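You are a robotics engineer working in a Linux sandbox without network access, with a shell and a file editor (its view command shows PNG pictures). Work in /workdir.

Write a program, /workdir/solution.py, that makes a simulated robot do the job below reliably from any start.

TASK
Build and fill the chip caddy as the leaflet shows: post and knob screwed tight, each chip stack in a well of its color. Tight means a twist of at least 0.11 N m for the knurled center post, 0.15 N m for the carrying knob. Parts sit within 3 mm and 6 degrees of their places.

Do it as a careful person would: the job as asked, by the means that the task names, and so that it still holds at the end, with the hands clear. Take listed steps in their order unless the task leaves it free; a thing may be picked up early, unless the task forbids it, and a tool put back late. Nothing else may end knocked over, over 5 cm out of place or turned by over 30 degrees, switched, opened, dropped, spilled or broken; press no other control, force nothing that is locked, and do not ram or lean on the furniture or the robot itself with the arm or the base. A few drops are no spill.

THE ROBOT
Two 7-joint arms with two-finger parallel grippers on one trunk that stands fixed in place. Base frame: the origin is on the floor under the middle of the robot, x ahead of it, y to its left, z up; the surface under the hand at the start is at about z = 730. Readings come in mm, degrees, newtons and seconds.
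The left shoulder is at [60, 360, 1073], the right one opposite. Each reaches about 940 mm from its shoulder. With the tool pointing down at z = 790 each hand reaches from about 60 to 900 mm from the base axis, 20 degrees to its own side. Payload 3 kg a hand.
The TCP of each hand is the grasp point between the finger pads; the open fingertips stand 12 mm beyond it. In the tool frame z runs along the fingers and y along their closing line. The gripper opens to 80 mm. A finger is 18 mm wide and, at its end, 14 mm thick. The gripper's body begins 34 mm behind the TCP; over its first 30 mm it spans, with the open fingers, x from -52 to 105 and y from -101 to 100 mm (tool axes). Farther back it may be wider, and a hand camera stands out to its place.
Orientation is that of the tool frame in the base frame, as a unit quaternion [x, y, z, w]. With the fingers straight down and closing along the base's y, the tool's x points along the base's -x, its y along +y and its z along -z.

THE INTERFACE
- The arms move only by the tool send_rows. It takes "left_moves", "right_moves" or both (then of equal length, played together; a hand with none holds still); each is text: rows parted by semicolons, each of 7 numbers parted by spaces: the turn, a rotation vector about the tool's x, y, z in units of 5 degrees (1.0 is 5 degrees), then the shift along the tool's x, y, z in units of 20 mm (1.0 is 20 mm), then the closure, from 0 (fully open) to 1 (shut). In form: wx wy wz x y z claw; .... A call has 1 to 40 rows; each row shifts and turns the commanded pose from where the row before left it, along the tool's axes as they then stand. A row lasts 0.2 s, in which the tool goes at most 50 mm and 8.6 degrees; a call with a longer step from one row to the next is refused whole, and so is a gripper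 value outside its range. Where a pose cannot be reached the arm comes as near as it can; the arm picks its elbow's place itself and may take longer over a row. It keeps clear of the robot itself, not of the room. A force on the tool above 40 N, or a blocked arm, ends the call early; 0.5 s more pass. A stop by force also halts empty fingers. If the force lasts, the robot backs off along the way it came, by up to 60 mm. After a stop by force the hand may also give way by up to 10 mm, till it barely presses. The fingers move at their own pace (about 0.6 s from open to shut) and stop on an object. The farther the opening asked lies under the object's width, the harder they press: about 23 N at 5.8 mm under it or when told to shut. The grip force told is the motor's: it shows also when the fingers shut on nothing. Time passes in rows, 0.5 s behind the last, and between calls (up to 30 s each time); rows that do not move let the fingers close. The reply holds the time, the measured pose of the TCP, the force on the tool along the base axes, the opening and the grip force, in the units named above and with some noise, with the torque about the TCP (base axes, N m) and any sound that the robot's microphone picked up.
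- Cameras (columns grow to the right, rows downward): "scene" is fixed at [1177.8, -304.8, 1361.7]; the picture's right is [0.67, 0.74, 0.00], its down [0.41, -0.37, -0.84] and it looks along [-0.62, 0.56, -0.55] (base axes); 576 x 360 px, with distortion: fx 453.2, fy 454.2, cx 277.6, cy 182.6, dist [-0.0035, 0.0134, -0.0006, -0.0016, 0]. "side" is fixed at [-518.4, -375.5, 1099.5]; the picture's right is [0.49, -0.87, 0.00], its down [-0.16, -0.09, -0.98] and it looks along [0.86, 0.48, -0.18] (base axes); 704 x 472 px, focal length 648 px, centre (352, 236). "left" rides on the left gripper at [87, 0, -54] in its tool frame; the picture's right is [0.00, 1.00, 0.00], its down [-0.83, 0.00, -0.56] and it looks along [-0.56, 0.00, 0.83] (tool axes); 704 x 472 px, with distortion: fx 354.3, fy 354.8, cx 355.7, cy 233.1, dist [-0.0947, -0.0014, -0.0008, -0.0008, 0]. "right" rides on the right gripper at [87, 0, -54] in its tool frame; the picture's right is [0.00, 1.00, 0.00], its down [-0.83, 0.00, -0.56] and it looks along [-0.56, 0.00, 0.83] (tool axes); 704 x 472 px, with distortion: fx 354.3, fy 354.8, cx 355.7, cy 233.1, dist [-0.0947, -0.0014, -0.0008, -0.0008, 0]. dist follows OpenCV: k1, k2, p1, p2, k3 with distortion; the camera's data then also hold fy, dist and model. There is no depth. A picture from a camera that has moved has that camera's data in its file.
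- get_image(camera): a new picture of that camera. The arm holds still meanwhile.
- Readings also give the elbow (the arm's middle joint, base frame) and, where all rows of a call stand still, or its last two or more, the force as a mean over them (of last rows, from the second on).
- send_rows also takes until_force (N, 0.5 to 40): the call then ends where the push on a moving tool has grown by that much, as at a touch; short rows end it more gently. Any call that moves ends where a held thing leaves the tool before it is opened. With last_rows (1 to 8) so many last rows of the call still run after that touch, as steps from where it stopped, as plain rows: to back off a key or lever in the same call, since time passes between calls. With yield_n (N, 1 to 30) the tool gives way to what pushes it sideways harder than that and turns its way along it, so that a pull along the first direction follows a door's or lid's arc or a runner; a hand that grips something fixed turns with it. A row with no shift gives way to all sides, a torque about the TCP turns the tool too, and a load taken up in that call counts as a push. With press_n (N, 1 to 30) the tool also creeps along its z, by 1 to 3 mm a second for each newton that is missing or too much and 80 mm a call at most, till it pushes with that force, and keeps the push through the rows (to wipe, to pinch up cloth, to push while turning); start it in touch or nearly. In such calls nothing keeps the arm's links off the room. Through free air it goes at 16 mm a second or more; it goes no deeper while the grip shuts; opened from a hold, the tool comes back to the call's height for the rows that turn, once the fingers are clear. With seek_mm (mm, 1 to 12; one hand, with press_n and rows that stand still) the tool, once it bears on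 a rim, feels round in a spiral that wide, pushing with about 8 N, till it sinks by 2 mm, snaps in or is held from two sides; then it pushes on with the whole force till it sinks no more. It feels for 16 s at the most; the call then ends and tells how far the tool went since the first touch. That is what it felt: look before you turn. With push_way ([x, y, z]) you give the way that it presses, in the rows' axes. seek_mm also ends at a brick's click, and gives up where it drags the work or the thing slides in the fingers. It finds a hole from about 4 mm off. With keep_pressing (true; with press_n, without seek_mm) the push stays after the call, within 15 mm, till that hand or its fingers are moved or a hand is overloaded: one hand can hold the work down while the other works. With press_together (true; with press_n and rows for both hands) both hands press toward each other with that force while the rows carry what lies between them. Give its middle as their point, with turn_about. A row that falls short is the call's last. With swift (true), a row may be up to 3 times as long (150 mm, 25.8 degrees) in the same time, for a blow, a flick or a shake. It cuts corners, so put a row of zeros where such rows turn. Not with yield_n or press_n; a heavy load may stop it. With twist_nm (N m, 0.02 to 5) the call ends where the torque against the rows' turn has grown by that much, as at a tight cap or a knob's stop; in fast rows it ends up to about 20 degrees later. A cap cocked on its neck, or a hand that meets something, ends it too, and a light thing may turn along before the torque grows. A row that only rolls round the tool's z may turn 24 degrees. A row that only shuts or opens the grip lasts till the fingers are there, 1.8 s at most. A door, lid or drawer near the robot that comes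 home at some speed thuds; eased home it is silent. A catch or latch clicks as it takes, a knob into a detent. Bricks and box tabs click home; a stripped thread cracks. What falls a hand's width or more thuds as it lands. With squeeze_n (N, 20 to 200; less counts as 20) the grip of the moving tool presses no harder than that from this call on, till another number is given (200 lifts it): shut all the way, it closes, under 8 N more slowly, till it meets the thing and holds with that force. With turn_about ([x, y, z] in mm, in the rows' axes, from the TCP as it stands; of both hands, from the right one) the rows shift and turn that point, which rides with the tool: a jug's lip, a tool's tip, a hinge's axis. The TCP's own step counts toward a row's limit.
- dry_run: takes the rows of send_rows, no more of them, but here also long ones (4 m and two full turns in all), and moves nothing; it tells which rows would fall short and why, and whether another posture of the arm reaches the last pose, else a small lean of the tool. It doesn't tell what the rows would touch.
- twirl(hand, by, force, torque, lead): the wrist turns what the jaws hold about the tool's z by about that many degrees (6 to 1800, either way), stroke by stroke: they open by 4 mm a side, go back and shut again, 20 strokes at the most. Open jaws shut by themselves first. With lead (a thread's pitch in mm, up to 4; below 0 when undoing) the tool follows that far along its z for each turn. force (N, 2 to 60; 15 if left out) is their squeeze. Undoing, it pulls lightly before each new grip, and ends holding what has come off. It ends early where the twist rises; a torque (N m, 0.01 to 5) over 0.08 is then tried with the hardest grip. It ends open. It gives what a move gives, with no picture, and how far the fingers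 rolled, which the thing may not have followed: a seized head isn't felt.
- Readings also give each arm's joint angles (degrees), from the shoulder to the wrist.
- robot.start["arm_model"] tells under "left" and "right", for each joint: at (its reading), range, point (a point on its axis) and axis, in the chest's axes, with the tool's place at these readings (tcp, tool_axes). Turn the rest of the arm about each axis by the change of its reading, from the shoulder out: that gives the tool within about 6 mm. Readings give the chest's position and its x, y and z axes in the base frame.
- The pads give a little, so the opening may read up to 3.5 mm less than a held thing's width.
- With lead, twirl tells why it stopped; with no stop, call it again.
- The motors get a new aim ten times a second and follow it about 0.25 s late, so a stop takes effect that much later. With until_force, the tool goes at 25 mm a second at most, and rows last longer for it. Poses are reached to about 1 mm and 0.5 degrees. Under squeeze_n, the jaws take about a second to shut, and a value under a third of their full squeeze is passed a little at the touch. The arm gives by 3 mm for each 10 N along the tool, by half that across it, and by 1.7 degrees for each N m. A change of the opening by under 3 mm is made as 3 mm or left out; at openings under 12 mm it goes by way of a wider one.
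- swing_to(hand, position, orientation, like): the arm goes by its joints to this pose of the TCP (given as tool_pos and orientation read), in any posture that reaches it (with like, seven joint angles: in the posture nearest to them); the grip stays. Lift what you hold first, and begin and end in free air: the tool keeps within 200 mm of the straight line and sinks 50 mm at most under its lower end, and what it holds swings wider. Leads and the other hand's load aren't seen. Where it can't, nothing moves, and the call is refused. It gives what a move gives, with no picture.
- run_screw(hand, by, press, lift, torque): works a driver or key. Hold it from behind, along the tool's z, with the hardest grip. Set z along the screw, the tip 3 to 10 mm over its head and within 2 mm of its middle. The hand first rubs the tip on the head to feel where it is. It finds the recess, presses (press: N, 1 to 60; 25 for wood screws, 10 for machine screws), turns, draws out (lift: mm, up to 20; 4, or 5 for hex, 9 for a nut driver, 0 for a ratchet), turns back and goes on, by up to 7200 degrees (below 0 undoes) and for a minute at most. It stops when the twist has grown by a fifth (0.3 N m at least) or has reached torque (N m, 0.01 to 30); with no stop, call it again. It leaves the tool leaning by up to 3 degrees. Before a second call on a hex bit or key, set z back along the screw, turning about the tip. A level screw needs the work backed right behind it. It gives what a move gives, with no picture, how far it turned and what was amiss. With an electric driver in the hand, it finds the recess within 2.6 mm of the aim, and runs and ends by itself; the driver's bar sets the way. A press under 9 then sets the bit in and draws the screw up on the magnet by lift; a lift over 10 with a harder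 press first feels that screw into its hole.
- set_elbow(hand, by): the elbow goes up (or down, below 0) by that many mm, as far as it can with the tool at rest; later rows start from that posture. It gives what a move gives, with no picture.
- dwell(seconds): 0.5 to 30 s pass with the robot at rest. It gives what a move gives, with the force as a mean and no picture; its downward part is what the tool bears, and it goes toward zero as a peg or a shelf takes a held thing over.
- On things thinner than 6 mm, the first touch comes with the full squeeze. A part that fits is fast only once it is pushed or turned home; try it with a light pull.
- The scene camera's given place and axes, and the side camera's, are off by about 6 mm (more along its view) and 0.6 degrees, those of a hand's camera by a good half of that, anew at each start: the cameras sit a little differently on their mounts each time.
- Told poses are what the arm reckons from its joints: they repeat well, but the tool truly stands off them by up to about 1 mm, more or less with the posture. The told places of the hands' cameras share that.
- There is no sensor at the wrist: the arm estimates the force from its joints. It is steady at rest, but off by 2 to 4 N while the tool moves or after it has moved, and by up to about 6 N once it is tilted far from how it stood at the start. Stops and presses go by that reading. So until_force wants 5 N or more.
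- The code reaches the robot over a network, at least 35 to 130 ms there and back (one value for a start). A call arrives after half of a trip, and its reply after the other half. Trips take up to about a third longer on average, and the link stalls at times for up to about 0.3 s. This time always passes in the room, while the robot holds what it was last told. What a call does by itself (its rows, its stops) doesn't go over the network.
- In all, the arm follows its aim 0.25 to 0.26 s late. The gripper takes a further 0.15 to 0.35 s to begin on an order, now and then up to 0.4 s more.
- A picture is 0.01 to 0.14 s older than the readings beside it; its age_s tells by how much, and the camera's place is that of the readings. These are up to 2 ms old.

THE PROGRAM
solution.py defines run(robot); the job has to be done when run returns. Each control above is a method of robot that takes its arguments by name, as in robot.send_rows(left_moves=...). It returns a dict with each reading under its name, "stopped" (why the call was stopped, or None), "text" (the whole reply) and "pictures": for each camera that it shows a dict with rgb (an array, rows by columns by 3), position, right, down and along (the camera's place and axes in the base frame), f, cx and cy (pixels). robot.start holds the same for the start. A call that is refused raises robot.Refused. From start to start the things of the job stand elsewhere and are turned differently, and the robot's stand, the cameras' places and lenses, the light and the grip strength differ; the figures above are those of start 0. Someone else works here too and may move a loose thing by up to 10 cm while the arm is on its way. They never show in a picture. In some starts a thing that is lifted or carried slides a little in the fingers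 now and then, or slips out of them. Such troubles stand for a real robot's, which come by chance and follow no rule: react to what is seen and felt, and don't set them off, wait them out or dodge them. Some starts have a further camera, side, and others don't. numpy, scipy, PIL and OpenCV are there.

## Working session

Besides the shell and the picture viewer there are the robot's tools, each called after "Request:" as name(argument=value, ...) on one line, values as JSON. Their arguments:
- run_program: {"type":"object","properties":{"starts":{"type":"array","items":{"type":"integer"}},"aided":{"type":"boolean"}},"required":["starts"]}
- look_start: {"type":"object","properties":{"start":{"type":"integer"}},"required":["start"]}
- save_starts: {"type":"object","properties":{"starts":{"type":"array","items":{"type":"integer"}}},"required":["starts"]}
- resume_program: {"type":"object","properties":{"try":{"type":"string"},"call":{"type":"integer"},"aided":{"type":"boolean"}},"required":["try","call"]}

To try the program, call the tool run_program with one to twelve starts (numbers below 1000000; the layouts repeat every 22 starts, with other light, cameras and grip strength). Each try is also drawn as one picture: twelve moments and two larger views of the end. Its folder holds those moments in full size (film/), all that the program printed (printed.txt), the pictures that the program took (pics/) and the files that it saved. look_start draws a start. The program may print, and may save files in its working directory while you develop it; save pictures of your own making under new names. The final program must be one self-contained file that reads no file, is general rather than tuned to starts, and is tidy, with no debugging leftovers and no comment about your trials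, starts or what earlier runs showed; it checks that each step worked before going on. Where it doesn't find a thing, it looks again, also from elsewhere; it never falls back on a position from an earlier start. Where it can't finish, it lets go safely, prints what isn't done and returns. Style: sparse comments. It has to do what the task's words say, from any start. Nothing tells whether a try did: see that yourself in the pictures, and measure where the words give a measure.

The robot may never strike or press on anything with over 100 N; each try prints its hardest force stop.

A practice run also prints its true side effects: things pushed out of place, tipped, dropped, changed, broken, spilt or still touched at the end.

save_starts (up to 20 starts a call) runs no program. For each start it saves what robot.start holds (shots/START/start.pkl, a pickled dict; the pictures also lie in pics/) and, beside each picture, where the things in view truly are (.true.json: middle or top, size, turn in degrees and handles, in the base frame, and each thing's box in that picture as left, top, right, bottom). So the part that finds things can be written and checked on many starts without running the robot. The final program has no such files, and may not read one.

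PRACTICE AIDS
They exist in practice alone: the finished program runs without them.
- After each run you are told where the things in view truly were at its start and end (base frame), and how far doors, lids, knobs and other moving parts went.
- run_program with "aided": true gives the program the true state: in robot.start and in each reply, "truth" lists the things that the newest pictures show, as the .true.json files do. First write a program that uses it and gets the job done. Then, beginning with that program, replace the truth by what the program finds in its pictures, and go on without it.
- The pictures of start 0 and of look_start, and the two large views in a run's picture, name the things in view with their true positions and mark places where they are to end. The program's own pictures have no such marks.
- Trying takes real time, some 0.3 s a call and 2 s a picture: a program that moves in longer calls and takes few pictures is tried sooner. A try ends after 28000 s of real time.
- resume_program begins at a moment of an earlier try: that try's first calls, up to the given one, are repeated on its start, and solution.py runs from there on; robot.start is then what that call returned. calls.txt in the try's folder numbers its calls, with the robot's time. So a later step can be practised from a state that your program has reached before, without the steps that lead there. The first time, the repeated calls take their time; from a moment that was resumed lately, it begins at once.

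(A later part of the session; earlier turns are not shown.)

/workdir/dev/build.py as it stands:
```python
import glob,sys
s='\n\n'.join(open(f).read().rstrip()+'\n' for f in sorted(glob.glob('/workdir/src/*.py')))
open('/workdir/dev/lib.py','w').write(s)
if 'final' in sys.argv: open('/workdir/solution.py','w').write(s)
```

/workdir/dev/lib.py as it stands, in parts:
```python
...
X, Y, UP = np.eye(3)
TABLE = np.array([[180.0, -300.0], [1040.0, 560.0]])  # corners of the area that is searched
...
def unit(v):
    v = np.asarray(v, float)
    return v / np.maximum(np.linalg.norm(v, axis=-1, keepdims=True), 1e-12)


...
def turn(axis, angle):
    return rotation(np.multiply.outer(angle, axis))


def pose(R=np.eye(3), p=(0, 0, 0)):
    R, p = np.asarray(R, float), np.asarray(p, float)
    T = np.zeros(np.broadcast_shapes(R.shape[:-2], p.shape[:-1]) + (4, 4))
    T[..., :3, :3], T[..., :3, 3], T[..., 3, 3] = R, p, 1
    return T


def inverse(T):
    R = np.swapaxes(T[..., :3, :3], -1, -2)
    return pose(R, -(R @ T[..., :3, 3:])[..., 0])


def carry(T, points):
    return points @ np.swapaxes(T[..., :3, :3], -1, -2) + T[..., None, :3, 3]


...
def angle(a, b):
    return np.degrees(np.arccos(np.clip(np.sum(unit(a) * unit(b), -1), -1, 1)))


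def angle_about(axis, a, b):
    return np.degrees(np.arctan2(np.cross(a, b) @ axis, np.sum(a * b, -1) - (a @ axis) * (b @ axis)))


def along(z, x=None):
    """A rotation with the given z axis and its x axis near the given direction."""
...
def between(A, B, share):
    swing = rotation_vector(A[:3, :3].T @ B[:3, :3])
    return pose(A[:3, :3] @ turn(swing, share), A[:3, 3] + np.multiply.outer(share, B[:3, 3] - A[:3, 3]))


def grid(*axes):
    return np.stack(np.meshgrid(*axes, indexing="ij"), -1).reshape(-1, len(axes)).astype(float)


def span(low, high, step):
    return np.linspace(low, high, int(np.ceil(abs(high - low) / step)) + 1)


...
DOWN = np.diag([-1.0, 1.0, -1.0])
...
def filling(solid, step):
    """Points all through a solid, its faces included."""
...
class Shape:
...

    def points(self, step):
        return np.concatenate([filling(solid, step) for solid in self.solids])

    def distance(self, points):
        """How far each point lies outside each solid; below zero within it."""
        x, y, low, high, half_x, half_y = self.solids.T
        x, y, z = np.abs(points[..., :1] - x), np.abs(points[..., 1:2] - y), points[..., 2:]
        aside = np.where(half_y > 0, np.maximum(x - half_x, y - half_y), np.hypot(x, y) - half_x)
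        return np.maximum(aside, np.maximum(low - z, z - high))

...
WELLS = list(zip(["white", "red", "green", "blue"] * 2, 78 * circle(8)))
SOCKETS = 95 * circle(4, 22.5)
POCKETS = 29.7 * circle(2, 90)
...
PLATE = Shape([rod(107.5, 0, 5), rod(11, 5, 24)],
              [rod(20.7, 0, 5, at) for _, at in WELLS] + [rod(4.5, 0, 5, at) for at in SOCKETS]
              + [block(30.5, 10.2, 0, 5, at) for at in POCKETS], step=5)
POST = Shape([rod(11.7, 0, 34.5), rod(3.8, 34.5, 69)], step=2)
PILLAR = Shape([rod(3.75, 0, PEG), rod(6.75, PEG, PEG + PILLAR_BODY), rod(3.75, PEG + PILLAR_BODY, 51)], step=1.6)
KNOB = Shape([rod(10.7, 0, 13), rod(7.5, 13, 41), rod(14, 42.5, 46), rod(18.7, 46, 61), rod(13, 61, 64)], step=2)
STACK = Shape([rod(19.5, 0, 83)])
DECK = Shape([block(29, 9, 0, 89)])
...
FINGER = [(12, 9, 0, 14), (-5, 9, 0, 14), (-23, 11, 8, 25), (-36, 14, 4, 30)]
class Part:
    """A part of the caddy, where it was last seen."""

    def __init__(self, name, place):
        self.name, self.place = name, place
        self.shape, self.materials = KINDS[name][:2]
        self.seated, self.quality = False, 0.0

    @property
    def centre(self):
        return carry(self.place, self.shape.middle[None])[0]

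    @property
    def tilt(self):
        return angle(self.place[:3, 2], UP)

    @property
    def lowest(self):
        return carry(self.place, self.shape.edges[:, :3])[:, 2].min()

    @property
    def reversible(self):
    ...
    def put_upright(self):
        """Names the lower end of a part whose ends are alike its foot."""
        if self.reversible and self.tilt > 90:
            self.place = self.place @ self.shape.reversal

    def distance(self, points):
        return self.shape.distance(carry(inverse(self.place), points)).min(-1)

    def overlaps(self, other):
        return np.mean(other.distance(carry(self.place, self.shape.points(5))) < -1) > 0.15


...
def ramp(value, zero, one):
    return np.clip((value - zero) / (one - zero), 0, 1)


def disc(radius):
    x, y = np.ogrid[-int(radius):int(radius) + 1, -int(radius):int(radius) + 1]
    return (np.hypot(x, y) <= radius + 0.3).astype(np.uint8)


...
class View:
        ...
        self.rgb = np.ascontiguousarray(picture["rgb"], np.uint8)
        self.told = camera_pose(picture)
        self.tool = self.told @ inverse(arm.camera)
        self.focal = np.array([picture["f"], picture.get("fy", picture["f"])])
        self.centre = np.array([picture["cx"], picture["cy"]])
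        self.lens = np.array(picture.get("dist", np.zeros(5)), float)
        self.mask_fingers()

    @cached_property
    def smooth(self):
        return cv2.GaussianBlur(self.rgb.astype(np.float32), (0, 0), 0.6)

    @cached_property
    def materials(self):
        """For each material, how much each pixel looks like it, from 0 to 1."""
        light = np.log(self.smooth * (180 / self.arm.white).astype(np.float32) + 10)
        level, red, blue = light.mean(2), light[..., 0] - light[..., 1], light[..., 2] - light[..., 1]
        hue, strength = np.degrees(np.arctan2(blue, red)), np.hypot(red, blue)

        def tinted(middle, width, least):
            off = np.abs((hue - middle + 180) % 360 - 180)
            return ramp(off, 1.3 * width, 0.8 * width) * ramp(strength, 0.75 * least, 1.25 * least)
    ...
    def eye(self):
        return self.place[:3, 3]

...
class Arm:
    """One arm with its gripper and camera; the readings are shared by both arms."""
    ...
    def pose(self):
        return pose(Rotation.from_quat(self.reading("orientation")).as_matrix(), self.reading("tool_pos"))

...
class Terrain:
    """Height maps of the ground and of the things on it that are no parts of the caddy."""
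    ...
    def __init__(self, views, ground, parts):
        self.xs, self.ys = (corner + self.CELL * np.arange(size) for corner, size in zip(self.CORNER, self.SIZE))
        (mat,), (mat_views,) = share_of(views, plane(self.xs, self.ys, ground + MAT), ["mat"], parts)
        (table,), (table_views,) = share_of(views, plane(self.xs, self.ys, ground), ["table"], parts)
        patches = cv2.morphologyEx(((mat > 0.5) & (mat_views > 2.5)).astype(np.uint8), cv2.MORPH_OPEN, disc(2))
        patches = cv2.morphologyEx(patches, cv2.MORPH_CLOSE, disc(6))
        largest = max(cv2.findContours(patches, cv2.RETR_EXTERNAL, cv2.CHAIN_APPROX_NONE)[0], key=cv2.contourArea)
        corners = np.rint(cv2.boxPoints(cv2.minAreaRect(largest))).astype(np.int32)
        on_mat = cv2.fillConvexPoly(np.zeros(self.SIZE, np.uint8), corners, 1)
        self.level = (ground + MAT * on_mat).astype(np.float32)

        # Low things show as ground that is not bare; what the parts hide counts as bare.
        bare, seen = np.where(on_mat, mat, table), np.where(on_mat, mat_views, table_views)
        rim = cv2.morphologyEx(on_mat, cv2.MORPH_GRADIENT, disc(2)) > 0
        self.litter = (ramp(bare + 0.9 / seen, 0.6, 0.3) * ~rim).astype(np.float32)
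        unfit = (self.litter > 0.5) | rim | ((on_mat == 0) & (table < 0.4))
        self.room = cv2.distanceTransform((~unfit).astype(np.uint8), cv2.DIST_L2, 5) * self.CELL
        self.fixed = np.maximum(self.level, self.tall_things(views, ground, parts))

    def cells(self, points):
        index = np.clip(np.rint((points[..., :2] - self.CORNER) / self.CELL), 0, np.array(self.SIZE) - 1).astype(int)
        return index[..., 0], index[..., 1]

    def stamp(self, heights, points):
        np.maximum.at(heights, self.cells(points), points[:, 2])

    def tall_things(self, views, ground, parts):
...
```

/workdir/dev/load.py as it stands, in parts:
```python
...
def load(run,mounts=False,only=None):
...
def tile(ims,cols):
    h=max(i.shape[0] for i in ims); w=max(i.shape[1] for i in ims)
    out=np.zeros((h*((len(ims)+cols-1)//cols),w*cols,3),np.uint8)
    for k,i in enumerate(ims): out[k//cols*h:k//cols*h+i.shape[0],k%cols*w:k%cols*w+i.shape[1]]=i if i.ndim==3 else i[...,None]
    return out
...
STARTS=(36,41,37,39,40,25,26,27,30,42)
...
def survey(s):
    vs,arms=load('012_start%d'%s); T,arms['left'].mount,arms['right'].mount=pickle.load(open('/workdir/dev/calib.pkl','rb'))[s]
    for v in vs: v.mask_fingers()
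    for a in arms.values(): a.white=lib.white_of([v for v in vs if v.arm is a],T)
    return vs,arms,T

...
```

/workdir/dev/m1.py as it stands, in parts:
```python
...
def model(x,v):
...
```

View /workdir/v/m.png

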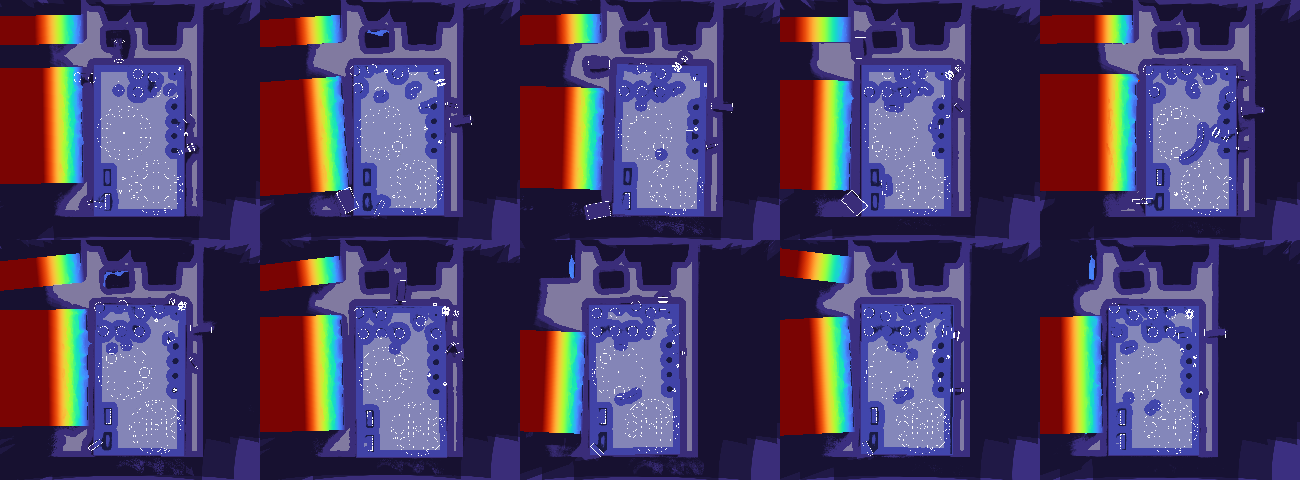

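```bash
cd /workdir
cat > src/30_linkage.py <<'E'
# ---------------------------------------------------------------- arm kinematics

def two_turns(first, second, start, end):
    """Both pairs of turns about two crossed axes that bring start to end."""
    a, b = end @ first, start @ second
    rest = np.sum(start * start, -1) - a * a - b * b
    height = np.sqrt(np.where(rest > 0, rest, np.nan))
    middle = np.outer(a, first) + np.outer(b, second)
    for sign in (1, -1):
        via = middle + sign * np.outer(height, unit(np.cross(first, second)))
        yield angle_about(first, via, end), angle_about(second, start, via)


class Linkage:
    """Forward and inverse kinematics of one arm."""

    def __init__(self, model, chest):
        self.rest = np.array(model["at"])
        self.low, self.high = np.array(model["range"]).T
        self.point = carry(chest, np.array(model["point"]))
        self.axis = unit(np.array(model["axis"]) @ chest[:3, :3].T)
        self.home = chest @ pose(np.array(model["tool_axes"]).T, model["tcp"])
        self.shoulder = self.point[0]

    def joint(self, k, change):
        cross = np.cross(np.eye(3), self.axis[k])
        rate = pose(cross, -cross @ self.point[k]) - pose(np.zeros((3, 3)))
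        change = np.radians(np.nan_to_num(change))[:, None, None]
        return np.eye(4) + np.sin(change) * rate + (1 - np.cos(change)) * (rate @ rate)

    def forward(self, joints):
        """Tool poses, and points along the forearm and the wrist, from the elbow on."""
        T, places = np.eye(4), []
        for k in range(7):
            T = T @ self.joint(k, joints[:, k] - self.rest[k])
            if k in (3, 5):
                places.append(carry(T, self.point[k:k + 1])[:, 0])
        tool = T @ self.home
        elbow, wrist = places
        forearm = [elbow + share * (wrist - elbow) for share in (0, 0.4, 0.7, 0.85, 1)]
        return tool, np.stack(forearm + [tool[:, :3, 3] - back * tool[:, :3, 2] for back in (150, 210, 250)], 1)

    def postures(self, tools, step=6.0):
        """Joint angles in range that reach the tool poses, over steps of the last joint, and the pose of each."""
        turns = np.arange(self.low[6], self.high[6], step) - self.rest[6]
        M = (tools @ inverse(self.home))[:, None] @ self.joint(6, -turns)
        shoulder, elbow, wrist = self.point[[0, 3, 5]]
        upper, fore = shoulder - elbow, wrist - elbow
        reach = np.linalg.norm(carry(M, wrist[None])[..., 0, :] - shoulder, axis=-1)
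        cosine = (upper @ upper + fore @ fore - reach ** 2) / (2 * np.linalg.norm(upper) * np.linalg.norm(fore))
        which, column = np.nonzero(np.abs(cosine) < 1)
        last, M = turns[column], M[which, column]
        bend = angle_about(self.axis[3], fore, upper) - np.degrees(np.arccos(cosine[which, column]))
        start = carry(inverse(M), shoulder[None])[:, 0] - wrist
        end = carry(self.joint(3, -bend), shoulder[None])[:, 0] - wrist
        found = []
        for twist, nod in two_turns(self.axis[4], self.axis[5], start, end):
            R = (M @ self.joint(5, -nod) @ self.joint(4, -twist) @ self.joint(3, -bend))[:, :3, :3]
            spine = np.tile(self.axis[2], (len(R), 1))
            for pan, lift in two_turns(self.axis[0], self.axis[1], spine, R @ self.axis[2]):
                left = (self.joint(1, -lift) @ self.joint(0, -pan))[:, :3, :3] @ R
                roll = angle_about(self.axis[2], self.axis[3], left @ self.axis[3])
                found.append(np.stack([pan, lift, roll, bend, twist, nod, last], 1))
        joints = self.low + (np.concatenate(found) + self.rest - self.low) % 360
        good = (joints <= self.high).all(1)
        return joints[good], np.tile(which, 4)[good]
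E
cat > src/60_plan.py <<'E'
# ---------------------------------------------------------------- planning

def shell(low, high, step):
    """Points on the faces of a box."""
    points = grid(*[span(a, b, step) for a, b in zip(low, high)])
    return points[((points == low) | (points == high)).any(1)]


# The gripper's body, the box on its back, the camera's bracket and the camera, in the tool frame.
HAND = np.concatenate([shell((-32, -101, -100), (32, 101, -34), 10), shell((-52, -18, -78), (-32, 18, -40), 9),
                       shell((32, -16, -78), (84, 16, -56), 9),
                       carry(pose(turn(Y, -34), (86, 0, -60)), shell((-13, -17, -13), (13, 17, 13), 8))])


def finger_points(opening):
    sections = np.array(FINGER[::-1], float)
    points = []
    for z in span(*sections[[0, -1], 0], 4):
        half, inner, outer = (np.interp(z, sections[:, 0], column) for column in sections.T[1:])
        ring = grid(span(-half, half, 4.5), span(inner, outer, 4.7) + opening / 2, [z])
        points.append(ring[(np.abs(ring[:, 0]) == half) | np.isin(ring[:, 1], ring[[0, -1], 1]) | (z == FINGER[0][0])])
    return np.concatenate([np.concatenate(points) * (1, side, 1) for side in (1, -1)])


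class Room:
    """The terrain with the parts on it. Hands and parts come and go straight up and down."""

    def __init__(self, terrain, parts):
        self.terrain = terrain
        heights = terrain.fixed.copy()
        for part in parts:
            terrain.stamp(heights, part.body)
        self.widened = {margin: cv2.dilate(heights, disc(margin / terrain.CELL)) for margin in (2, 6, 10, 16)}
        self.widened[44] = cv2.dilate(heights, np.ones((45, 45)))

    def gap(self, points, margin):
        """How far the lowest of each set of points is above what lies within the margin of them."""
        return np.min(points[..., 2] - self.widened[margin][self.terrain.cells(points)], -1)

    def crowding(self, tools, opening, target=None):
        """The cost of how little room the hand has at each pose; infinite where it has none."""
        fingers, hand = carry(tools, finger_points(opening)), carry(tools, HAND)
        cost = (2 * (self.gap(fingers, 6) < 1) + 0.6 * (self.gap(fingers, 10) < 1)
                + 1.5 * (self.gap(hand, 10) < 8) + 0.4 * (self.gap(hand, 16) < 14))
        cost[(self.gap(fingers, 2) < 1) | (self.gap(hand, 6) < 4)] = np.inf
        points = np.concatenate([fingers, hand], 1)
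        cells = self.terrain.cells(points)
        cost += 4 * np.max(self.terrain.litter[cells] * (points[..., 2] < self.terrain.level[cells] + 13), 1)
        if target:
            own = np.zeros_like(self.terrain.fixed)
            self.terrain.stamp(own, target.body)
            cost[np.min(points[..., 2] - own[cells], 1) < 1.5] = np.inf
        return cost

    def postures(self, arm, tools, near=None, step=6.0):
        """For each tool pose the arm's best joint angles, and what they cost."""
        linkage = arm.linkage
        joints, which = linkage.postures(tools, step)
        spare = np.minimum(joints - linkage.low, linkage.high - joints)
        usable = (spare.min(1) > 7) & (joints[:, 3] > 36) & (np.abs(joints[:, [0, 2]]).max(1) < 135)
        joints, which, spare = joints[usable], which[usable], spare[usable]
        links = linkage.forward(joints)[1]
        elbow = (links[:, 0] - linkage.shoulder) * (1, np.sign(linkage.shoulder[1]), 1)
        cost = (np.sum(ramp(spare, 35, 7) ** 2, 1) * 1.5 + ramp(joints[:, 3], 65, 36) ** 2 * 2
                + ramp(np.abs(joints[:, 5]), 25, 0) + ramp(elbow[:, 2], 260, -60) * 2
                + ramp(elbow[:, 1], 40, 200) * 2 + ramp(elbow[:, 1], -160, -300) * 2
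                + np.abs(joints - (arm.joints if near is None else near)).max(1) / (300 if near is None else 20))
        cost[self.gap(links, 44) < 62] = np.inf
        order = np.lexsort((cost, which))
        reached, first = np.unique(which[order], return_index=True)
        best, costs = np.zeros((len(tools), 7)), np.full(len(tools), np.inf)
        best[reached], costs[reached] = joints[order[first]], cost[order[first]]
        return best, costs


class Grasps:
    """Ways to hold one kind of part: the tool's pose in the part's frame, the width held, and a cost."""

    def __init__(self, shape):
        heights, balance, weight = GRIPS[shape]
        flat = shape is DECK
        leans = [0] if shape is PLATE else np.outer((1, -1), (0, 12, 24, 36, 45, 54, 66, 78, 90, 126, 144)).ravel()[1:]
        sides = (0, 90) if flat else range(0, 180, 15) if shape is PLATE else (0,)
        self.poses, self.widths, self.costs = [], [], []
        for side, lean, height, shallow in itertools.product(sides, leans, heights, (0, 3.5, 7)):
            if shallow and (abs(lean) < 30 or shape is STACK):
                continue
            solid = next(solid for solid in shape.solids if solid[2] < height < solid[3])
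            self.poses.append(pose(turn(UP, side)) @ pose(turn(Y, lean) @ DOWN, (shallow * np.sign(lean), 0, height))
                              @ pose(p=-PAD_MIDDLE * UP))
            self.widths.append(2 * solid[5 if flat and side == 0 else 4])
            self.costs.append(0.1 * shallow + 1.5 * ramp(solid[3] - height, 9, 0) + (flat and side == 0)
                              + weight * abs(height - balance) * (0.2 + abs(np.sin(np.radians(lean)))))
        self.poses, self.widths, self.costs = map(np.array, (self.poses, self.widths, self.costs))
        self.spins = pose(turn(UP, np.arange(0.0, 360, 180 if shape in (DECK, PLATE) else 15)))


PAD_MIDDLE = 3.5
# Heights at which the middle of the pads may hold a part, the height of its balance point, and a cost per mm between.
GRIPS = {STACK: ((42, 54, 64, 70, 76), 41.5, 0.03), DECK: ((45, 58, 68, 75, 82), 44.5, 0.015),
         PILLAR: ((25, 31, 37), 25.5, 0), POST: ((18, 25, 34), 20, 0), KNOB: ((53.5,), 35, 0), PLATE: ((16.5,), 3, 0)}
GRASPS = {shape: Grasps(shape) for shape in GRIPS}


class Access:
    """For each grasp of a part at a place, the best tool pose and posture of each arm, and their cost."""

    def __init__(self, part, room, arms, picking, tilt_cost=0.5):
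        self.part, grasps = part, GRASPS[part.shape]
        frame = part.place
        if part.shape not in (DECK, PLATE) and part.tilt > 2:
            frame = pose(along(frame[:3, 2], UP), frame[:3, 3])
        frames = frame @ grasps.spins
        if picking and part.reversible:
            frames = np.concatenate([frames, frame @ part.shape.reversal @ grasps.spins])
        tools = frames[None] @ grasps.poses[:, None]
        tilt = angle(tools[..., :3, 2], -UP)
        roll = np.abs(angle(tools[..., :3, 1], UP) - 90)
        cost = np.where((tilt < 62) & (roll < 20), tilt_cost * (tilt / 45) ** 2 + roll / 8, np.inf)
        for width in np.unique(grasps.widths):
            chosen = np.isfinite(cost) & (grasps.widths == width)[:, None]
            if chosen.any():
                cost[chosen] += room.crowding(tools[chosen], width + (GAPE if picking else RELEASE), picking and part)
        self.ways = {}
        chosen = np.isfinite(cost)
        for arm in arms:
            joints, total = np.zeros(cost.shape + (7,)), cost.copy()
            joints[chosen], strain = room.postures(arm, tools[chosen], step=10)
            total[chosen] += strain
            best = np.arange(len(cost)), total.argmin(1)
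            self.ways[arm] = total[best], tools[best], joints[best], frames[best[1]]


GAPE, RELEASE = 10, 7  # how much wider than a part the fingers are before they take it, and after they let go


class Transfer:
    """The best way to take a part from one place and put it at another with one arm."""

    def __init__(self, source, target):
        self.part, self.target, self.cost = source.part, target.part, np.inf
        grasps = GRASPS[self.part.shape]
        for arm, (cost, tools, joints, frames) in source.ways.items():
            total = cost + target.ways[arm][0] + grasps.costs + 0.7 * (arm.side == "right")
            k = total.argmin()
            if total[k] < self.cost:
                self.cost, self.arm, self.width, self.grasp = total[k], arm, grasps.widths[k], grasps.poses[k]
                self.pick, self.pick_joints = tools[k], joints[k]
                self.put, self.put_joints = target.ways[arm][1][k], target.ways[arm][2][k]
E
python3 - <<'E'
p='/workdir/src/10_shapes.py'; s=open(p).read()
s=s.replace('''    @property
    def reversible''','''    @property
    def body(self):
        return carry(self.place, self.shape.body)

    @property
    def reversible''')
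s=s.replace('''    def points(self, step):
        return np.concatenate([filling(solid, step) for solid in self.solids])
''','''    @cached_property
    def body(self):
        """Points close together on and near the surface."""
        points = np.concatenate([filling(solid, 1.4) for solid in self.solids])
        return points[self.distance(points).min(1) > -1]
''').replace("other.distance(carry(self.place, self.shape.points(5))) < -1) > 0.15","other.distance(self.body[::23]) < -1.5) > 0.08")
s=s.replace("self.tilt > 90","self.tilt > 140")
open(p,'w').write(s)
p='/workdir/src/55_relief.py'; s=open(p).read()
s=s.replace('''self.tall_things(views, ground, parts))
''','''self.tall_things(views, ground, parts))

        # Beyond the table's far side there may be a wall.
        far_side = np.percentile(np.nonzero((table > 0.5) & (table_views > 1.5))[1], 99.9)
        self.fixed[self.xs > TABLE[0, 0], int(far_side):] = ground + 450
''')
open(p,'w').write(s)
E
python3 dev/build.py
cat > dev/t_plan.py <<'E'
from load import *
from lib import *
import time
def arms_of(s):
    st=pickle.load(open('/workdir/shots/%d/start.pkl'%(s%22),'rb')); return [Arm(None,x,st) for x in('left','right')]
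def desc(t):
    if not np.isfinite(t.cost): return 'none'
    g=t.grasp; return '%s c%.1f lean%.0f h%.0f tilts %.0f/%.0f'%(t.arm.side[0],t.cost,angle_about(Y,-UP,g[:3,2]) if abs(g[1,2])<.01 else angle(-UP,g[:3,2]),(g@[0,0,3.5,1])[2],angle(t.pick[:3,2],-UP),angle(t.put[:3,2],-UP))
if __name__=='__main__':
  for s in [int(a) for a in sys.argv[1:]] or STARTS:
    vs,_,T=survey(s); parts=[Part(*p) for p in pickle.load(open('/workdir/dev/found%d.pkl'%s,'rb'))]; arms=arms_of(s)
    ter=Terrain(vs,T[2,3]-29,parts); pickle.dump(ter,open('/workdir/dev/ter%d.pkl'%s,'wb')); print('==',s,'wall',ter.ys[np.argmax(ter.fixed[450]>1100)]-T[1,3])
    seats=[('post',pose(p=(0,0,5)))]+[('pillar',pose(p=a-8*UP)) for a in SOCKETS]+[('plate',pose(p=35*UP))]+[('deck',pose(p=a-8.4*UP)) for a in POCKETS]+[(c+' stack',pose(p=a-8.4*UP)) for k in('red','white','blue','green') for c,a in WELLS if c==k]+[('knob',pose(p=63*UP))]
    t=time.time(); line=''
    for name,loc in seats:
        tr=[]
        for p in parts:
            if p.name==name and not p.seated:
                room=Room(ter,[q for q in parts if q is not p]); a=Access(p,room,arms,True); b=Access(Part(name,T@loc),room,arms,False,1.0); tr.append((Transfer(a,b),a,b))
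        x,a,b=min(tr,key=lambda x:x[0].cost)
        if x.cost>5: print('  ',name,x.part.centre.round(),'tilt %.0f'%x.part.tilt,desc(x),'pick',[round(float(w[0].min()),1) for w in a.ways.values()],'put',[round(float(w[0].min()),1) for w in b.ways.values()])
        else: line+=' %s:%.1f%s'%(name[:3],x.cost,x.arm.side[0])
        x.part.place=T@loc; x.part.seated=True
    print('  ',line,'%.0fs'%(time.time()-t))
E
python3 dev/t_plan.py 36 41 37
```

```text
== 36 wall 276.3261211241735
   post [635. -39. 751.] tilt 90 none pick [9.8, 9.3] put [0.3, 1.4]
   pillar [843. -21. 765.] tilt 0 none pick [inf, inf] put [0.6, 1.2]
   white stack [915. 223. 762.] tilt 71 none pick [3.0, inf] put [0.2, 1.1]
   blue stack [809. 361. 773.] tilt 45 none pick [4.3, inf] put [0.4, 1.4]
   knob [522. -44. 749.] tilt 91 r c7.9 lean-45 h54 tilts 46/45 pick [0.8, 0.5] put [0.2, 1.0]
    pil:1.2l pil:1.1l pil:1.2l pla:1.6l dec:2.4l dec:2.5l red:2.4l red:2.2l whi:1.8l blu:1.4l gre:4.3l gre:4.8l 22s
== 41 wall 299.1185617639797
   post [701.  26. 751.] tilt 89 none pick [inf, inf] put [0.2, 1.4]
   pillar [835. 196. 765.] tilt 0 none pick [inf, inf] put [0.2, 0.9]
   pillar [699. -67. 736.] tilt 90 none pick [2.2, 1.5] put [0.5, 1.2]
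   deck [319. 348. 745.] tilt 86 r c9.8 lean45 h68 tilts 42/45 pick [4.1, 5.1] put [0.3, 1.1]
   blue stack [ 636. -102.  750.] tilt 90 r c6.9 lean-54 h70 tilts 36/54 pick [1.1, 0.9] put [0.4, 1.4]
   green stack [840.  87. 781.] tilt 0 none pick [1.4, 4.4] put [2.8, 3.5]
    pil:1.5l pil:0.9l pla:0.9l dec:2.4l red:1.3l red:2.4l whi:1.6l whi:2.1l blu:1.9l gre:4.0l kno:3.9l 18s
== 37 wall 316.73555677149056
   post [563.  22. 750.] tilt 89 none pick [4.6, 4.7] put [0.3, 1.4]
   pillar [536. -64. 736.] tilt 89 none pick [1.1, 0.9] put [0.6, 1.1]
   deck [279. 385. 738.] tilt 89 l c12.2 lean54 h68 tilts 35/54 pick [6.3, 7.2] put [0.3, 1.0]
   blue stack [857. 383. 749.] tilt 89 none pick [inf, inf] put [0.4, 1.3]
   green stack [ 691. -107.  749.] tilt 90 none pick [1.5, 1.0] put [2.9, 3.4]
    pil:2.0l pil:3.5l pil:4.9r pla:1.0l dec:2.4l red:1.4l red:2.2l whi:1.8l whi:2.3l blu:1.4l gre:4.2l kno:3.8l 17s
```

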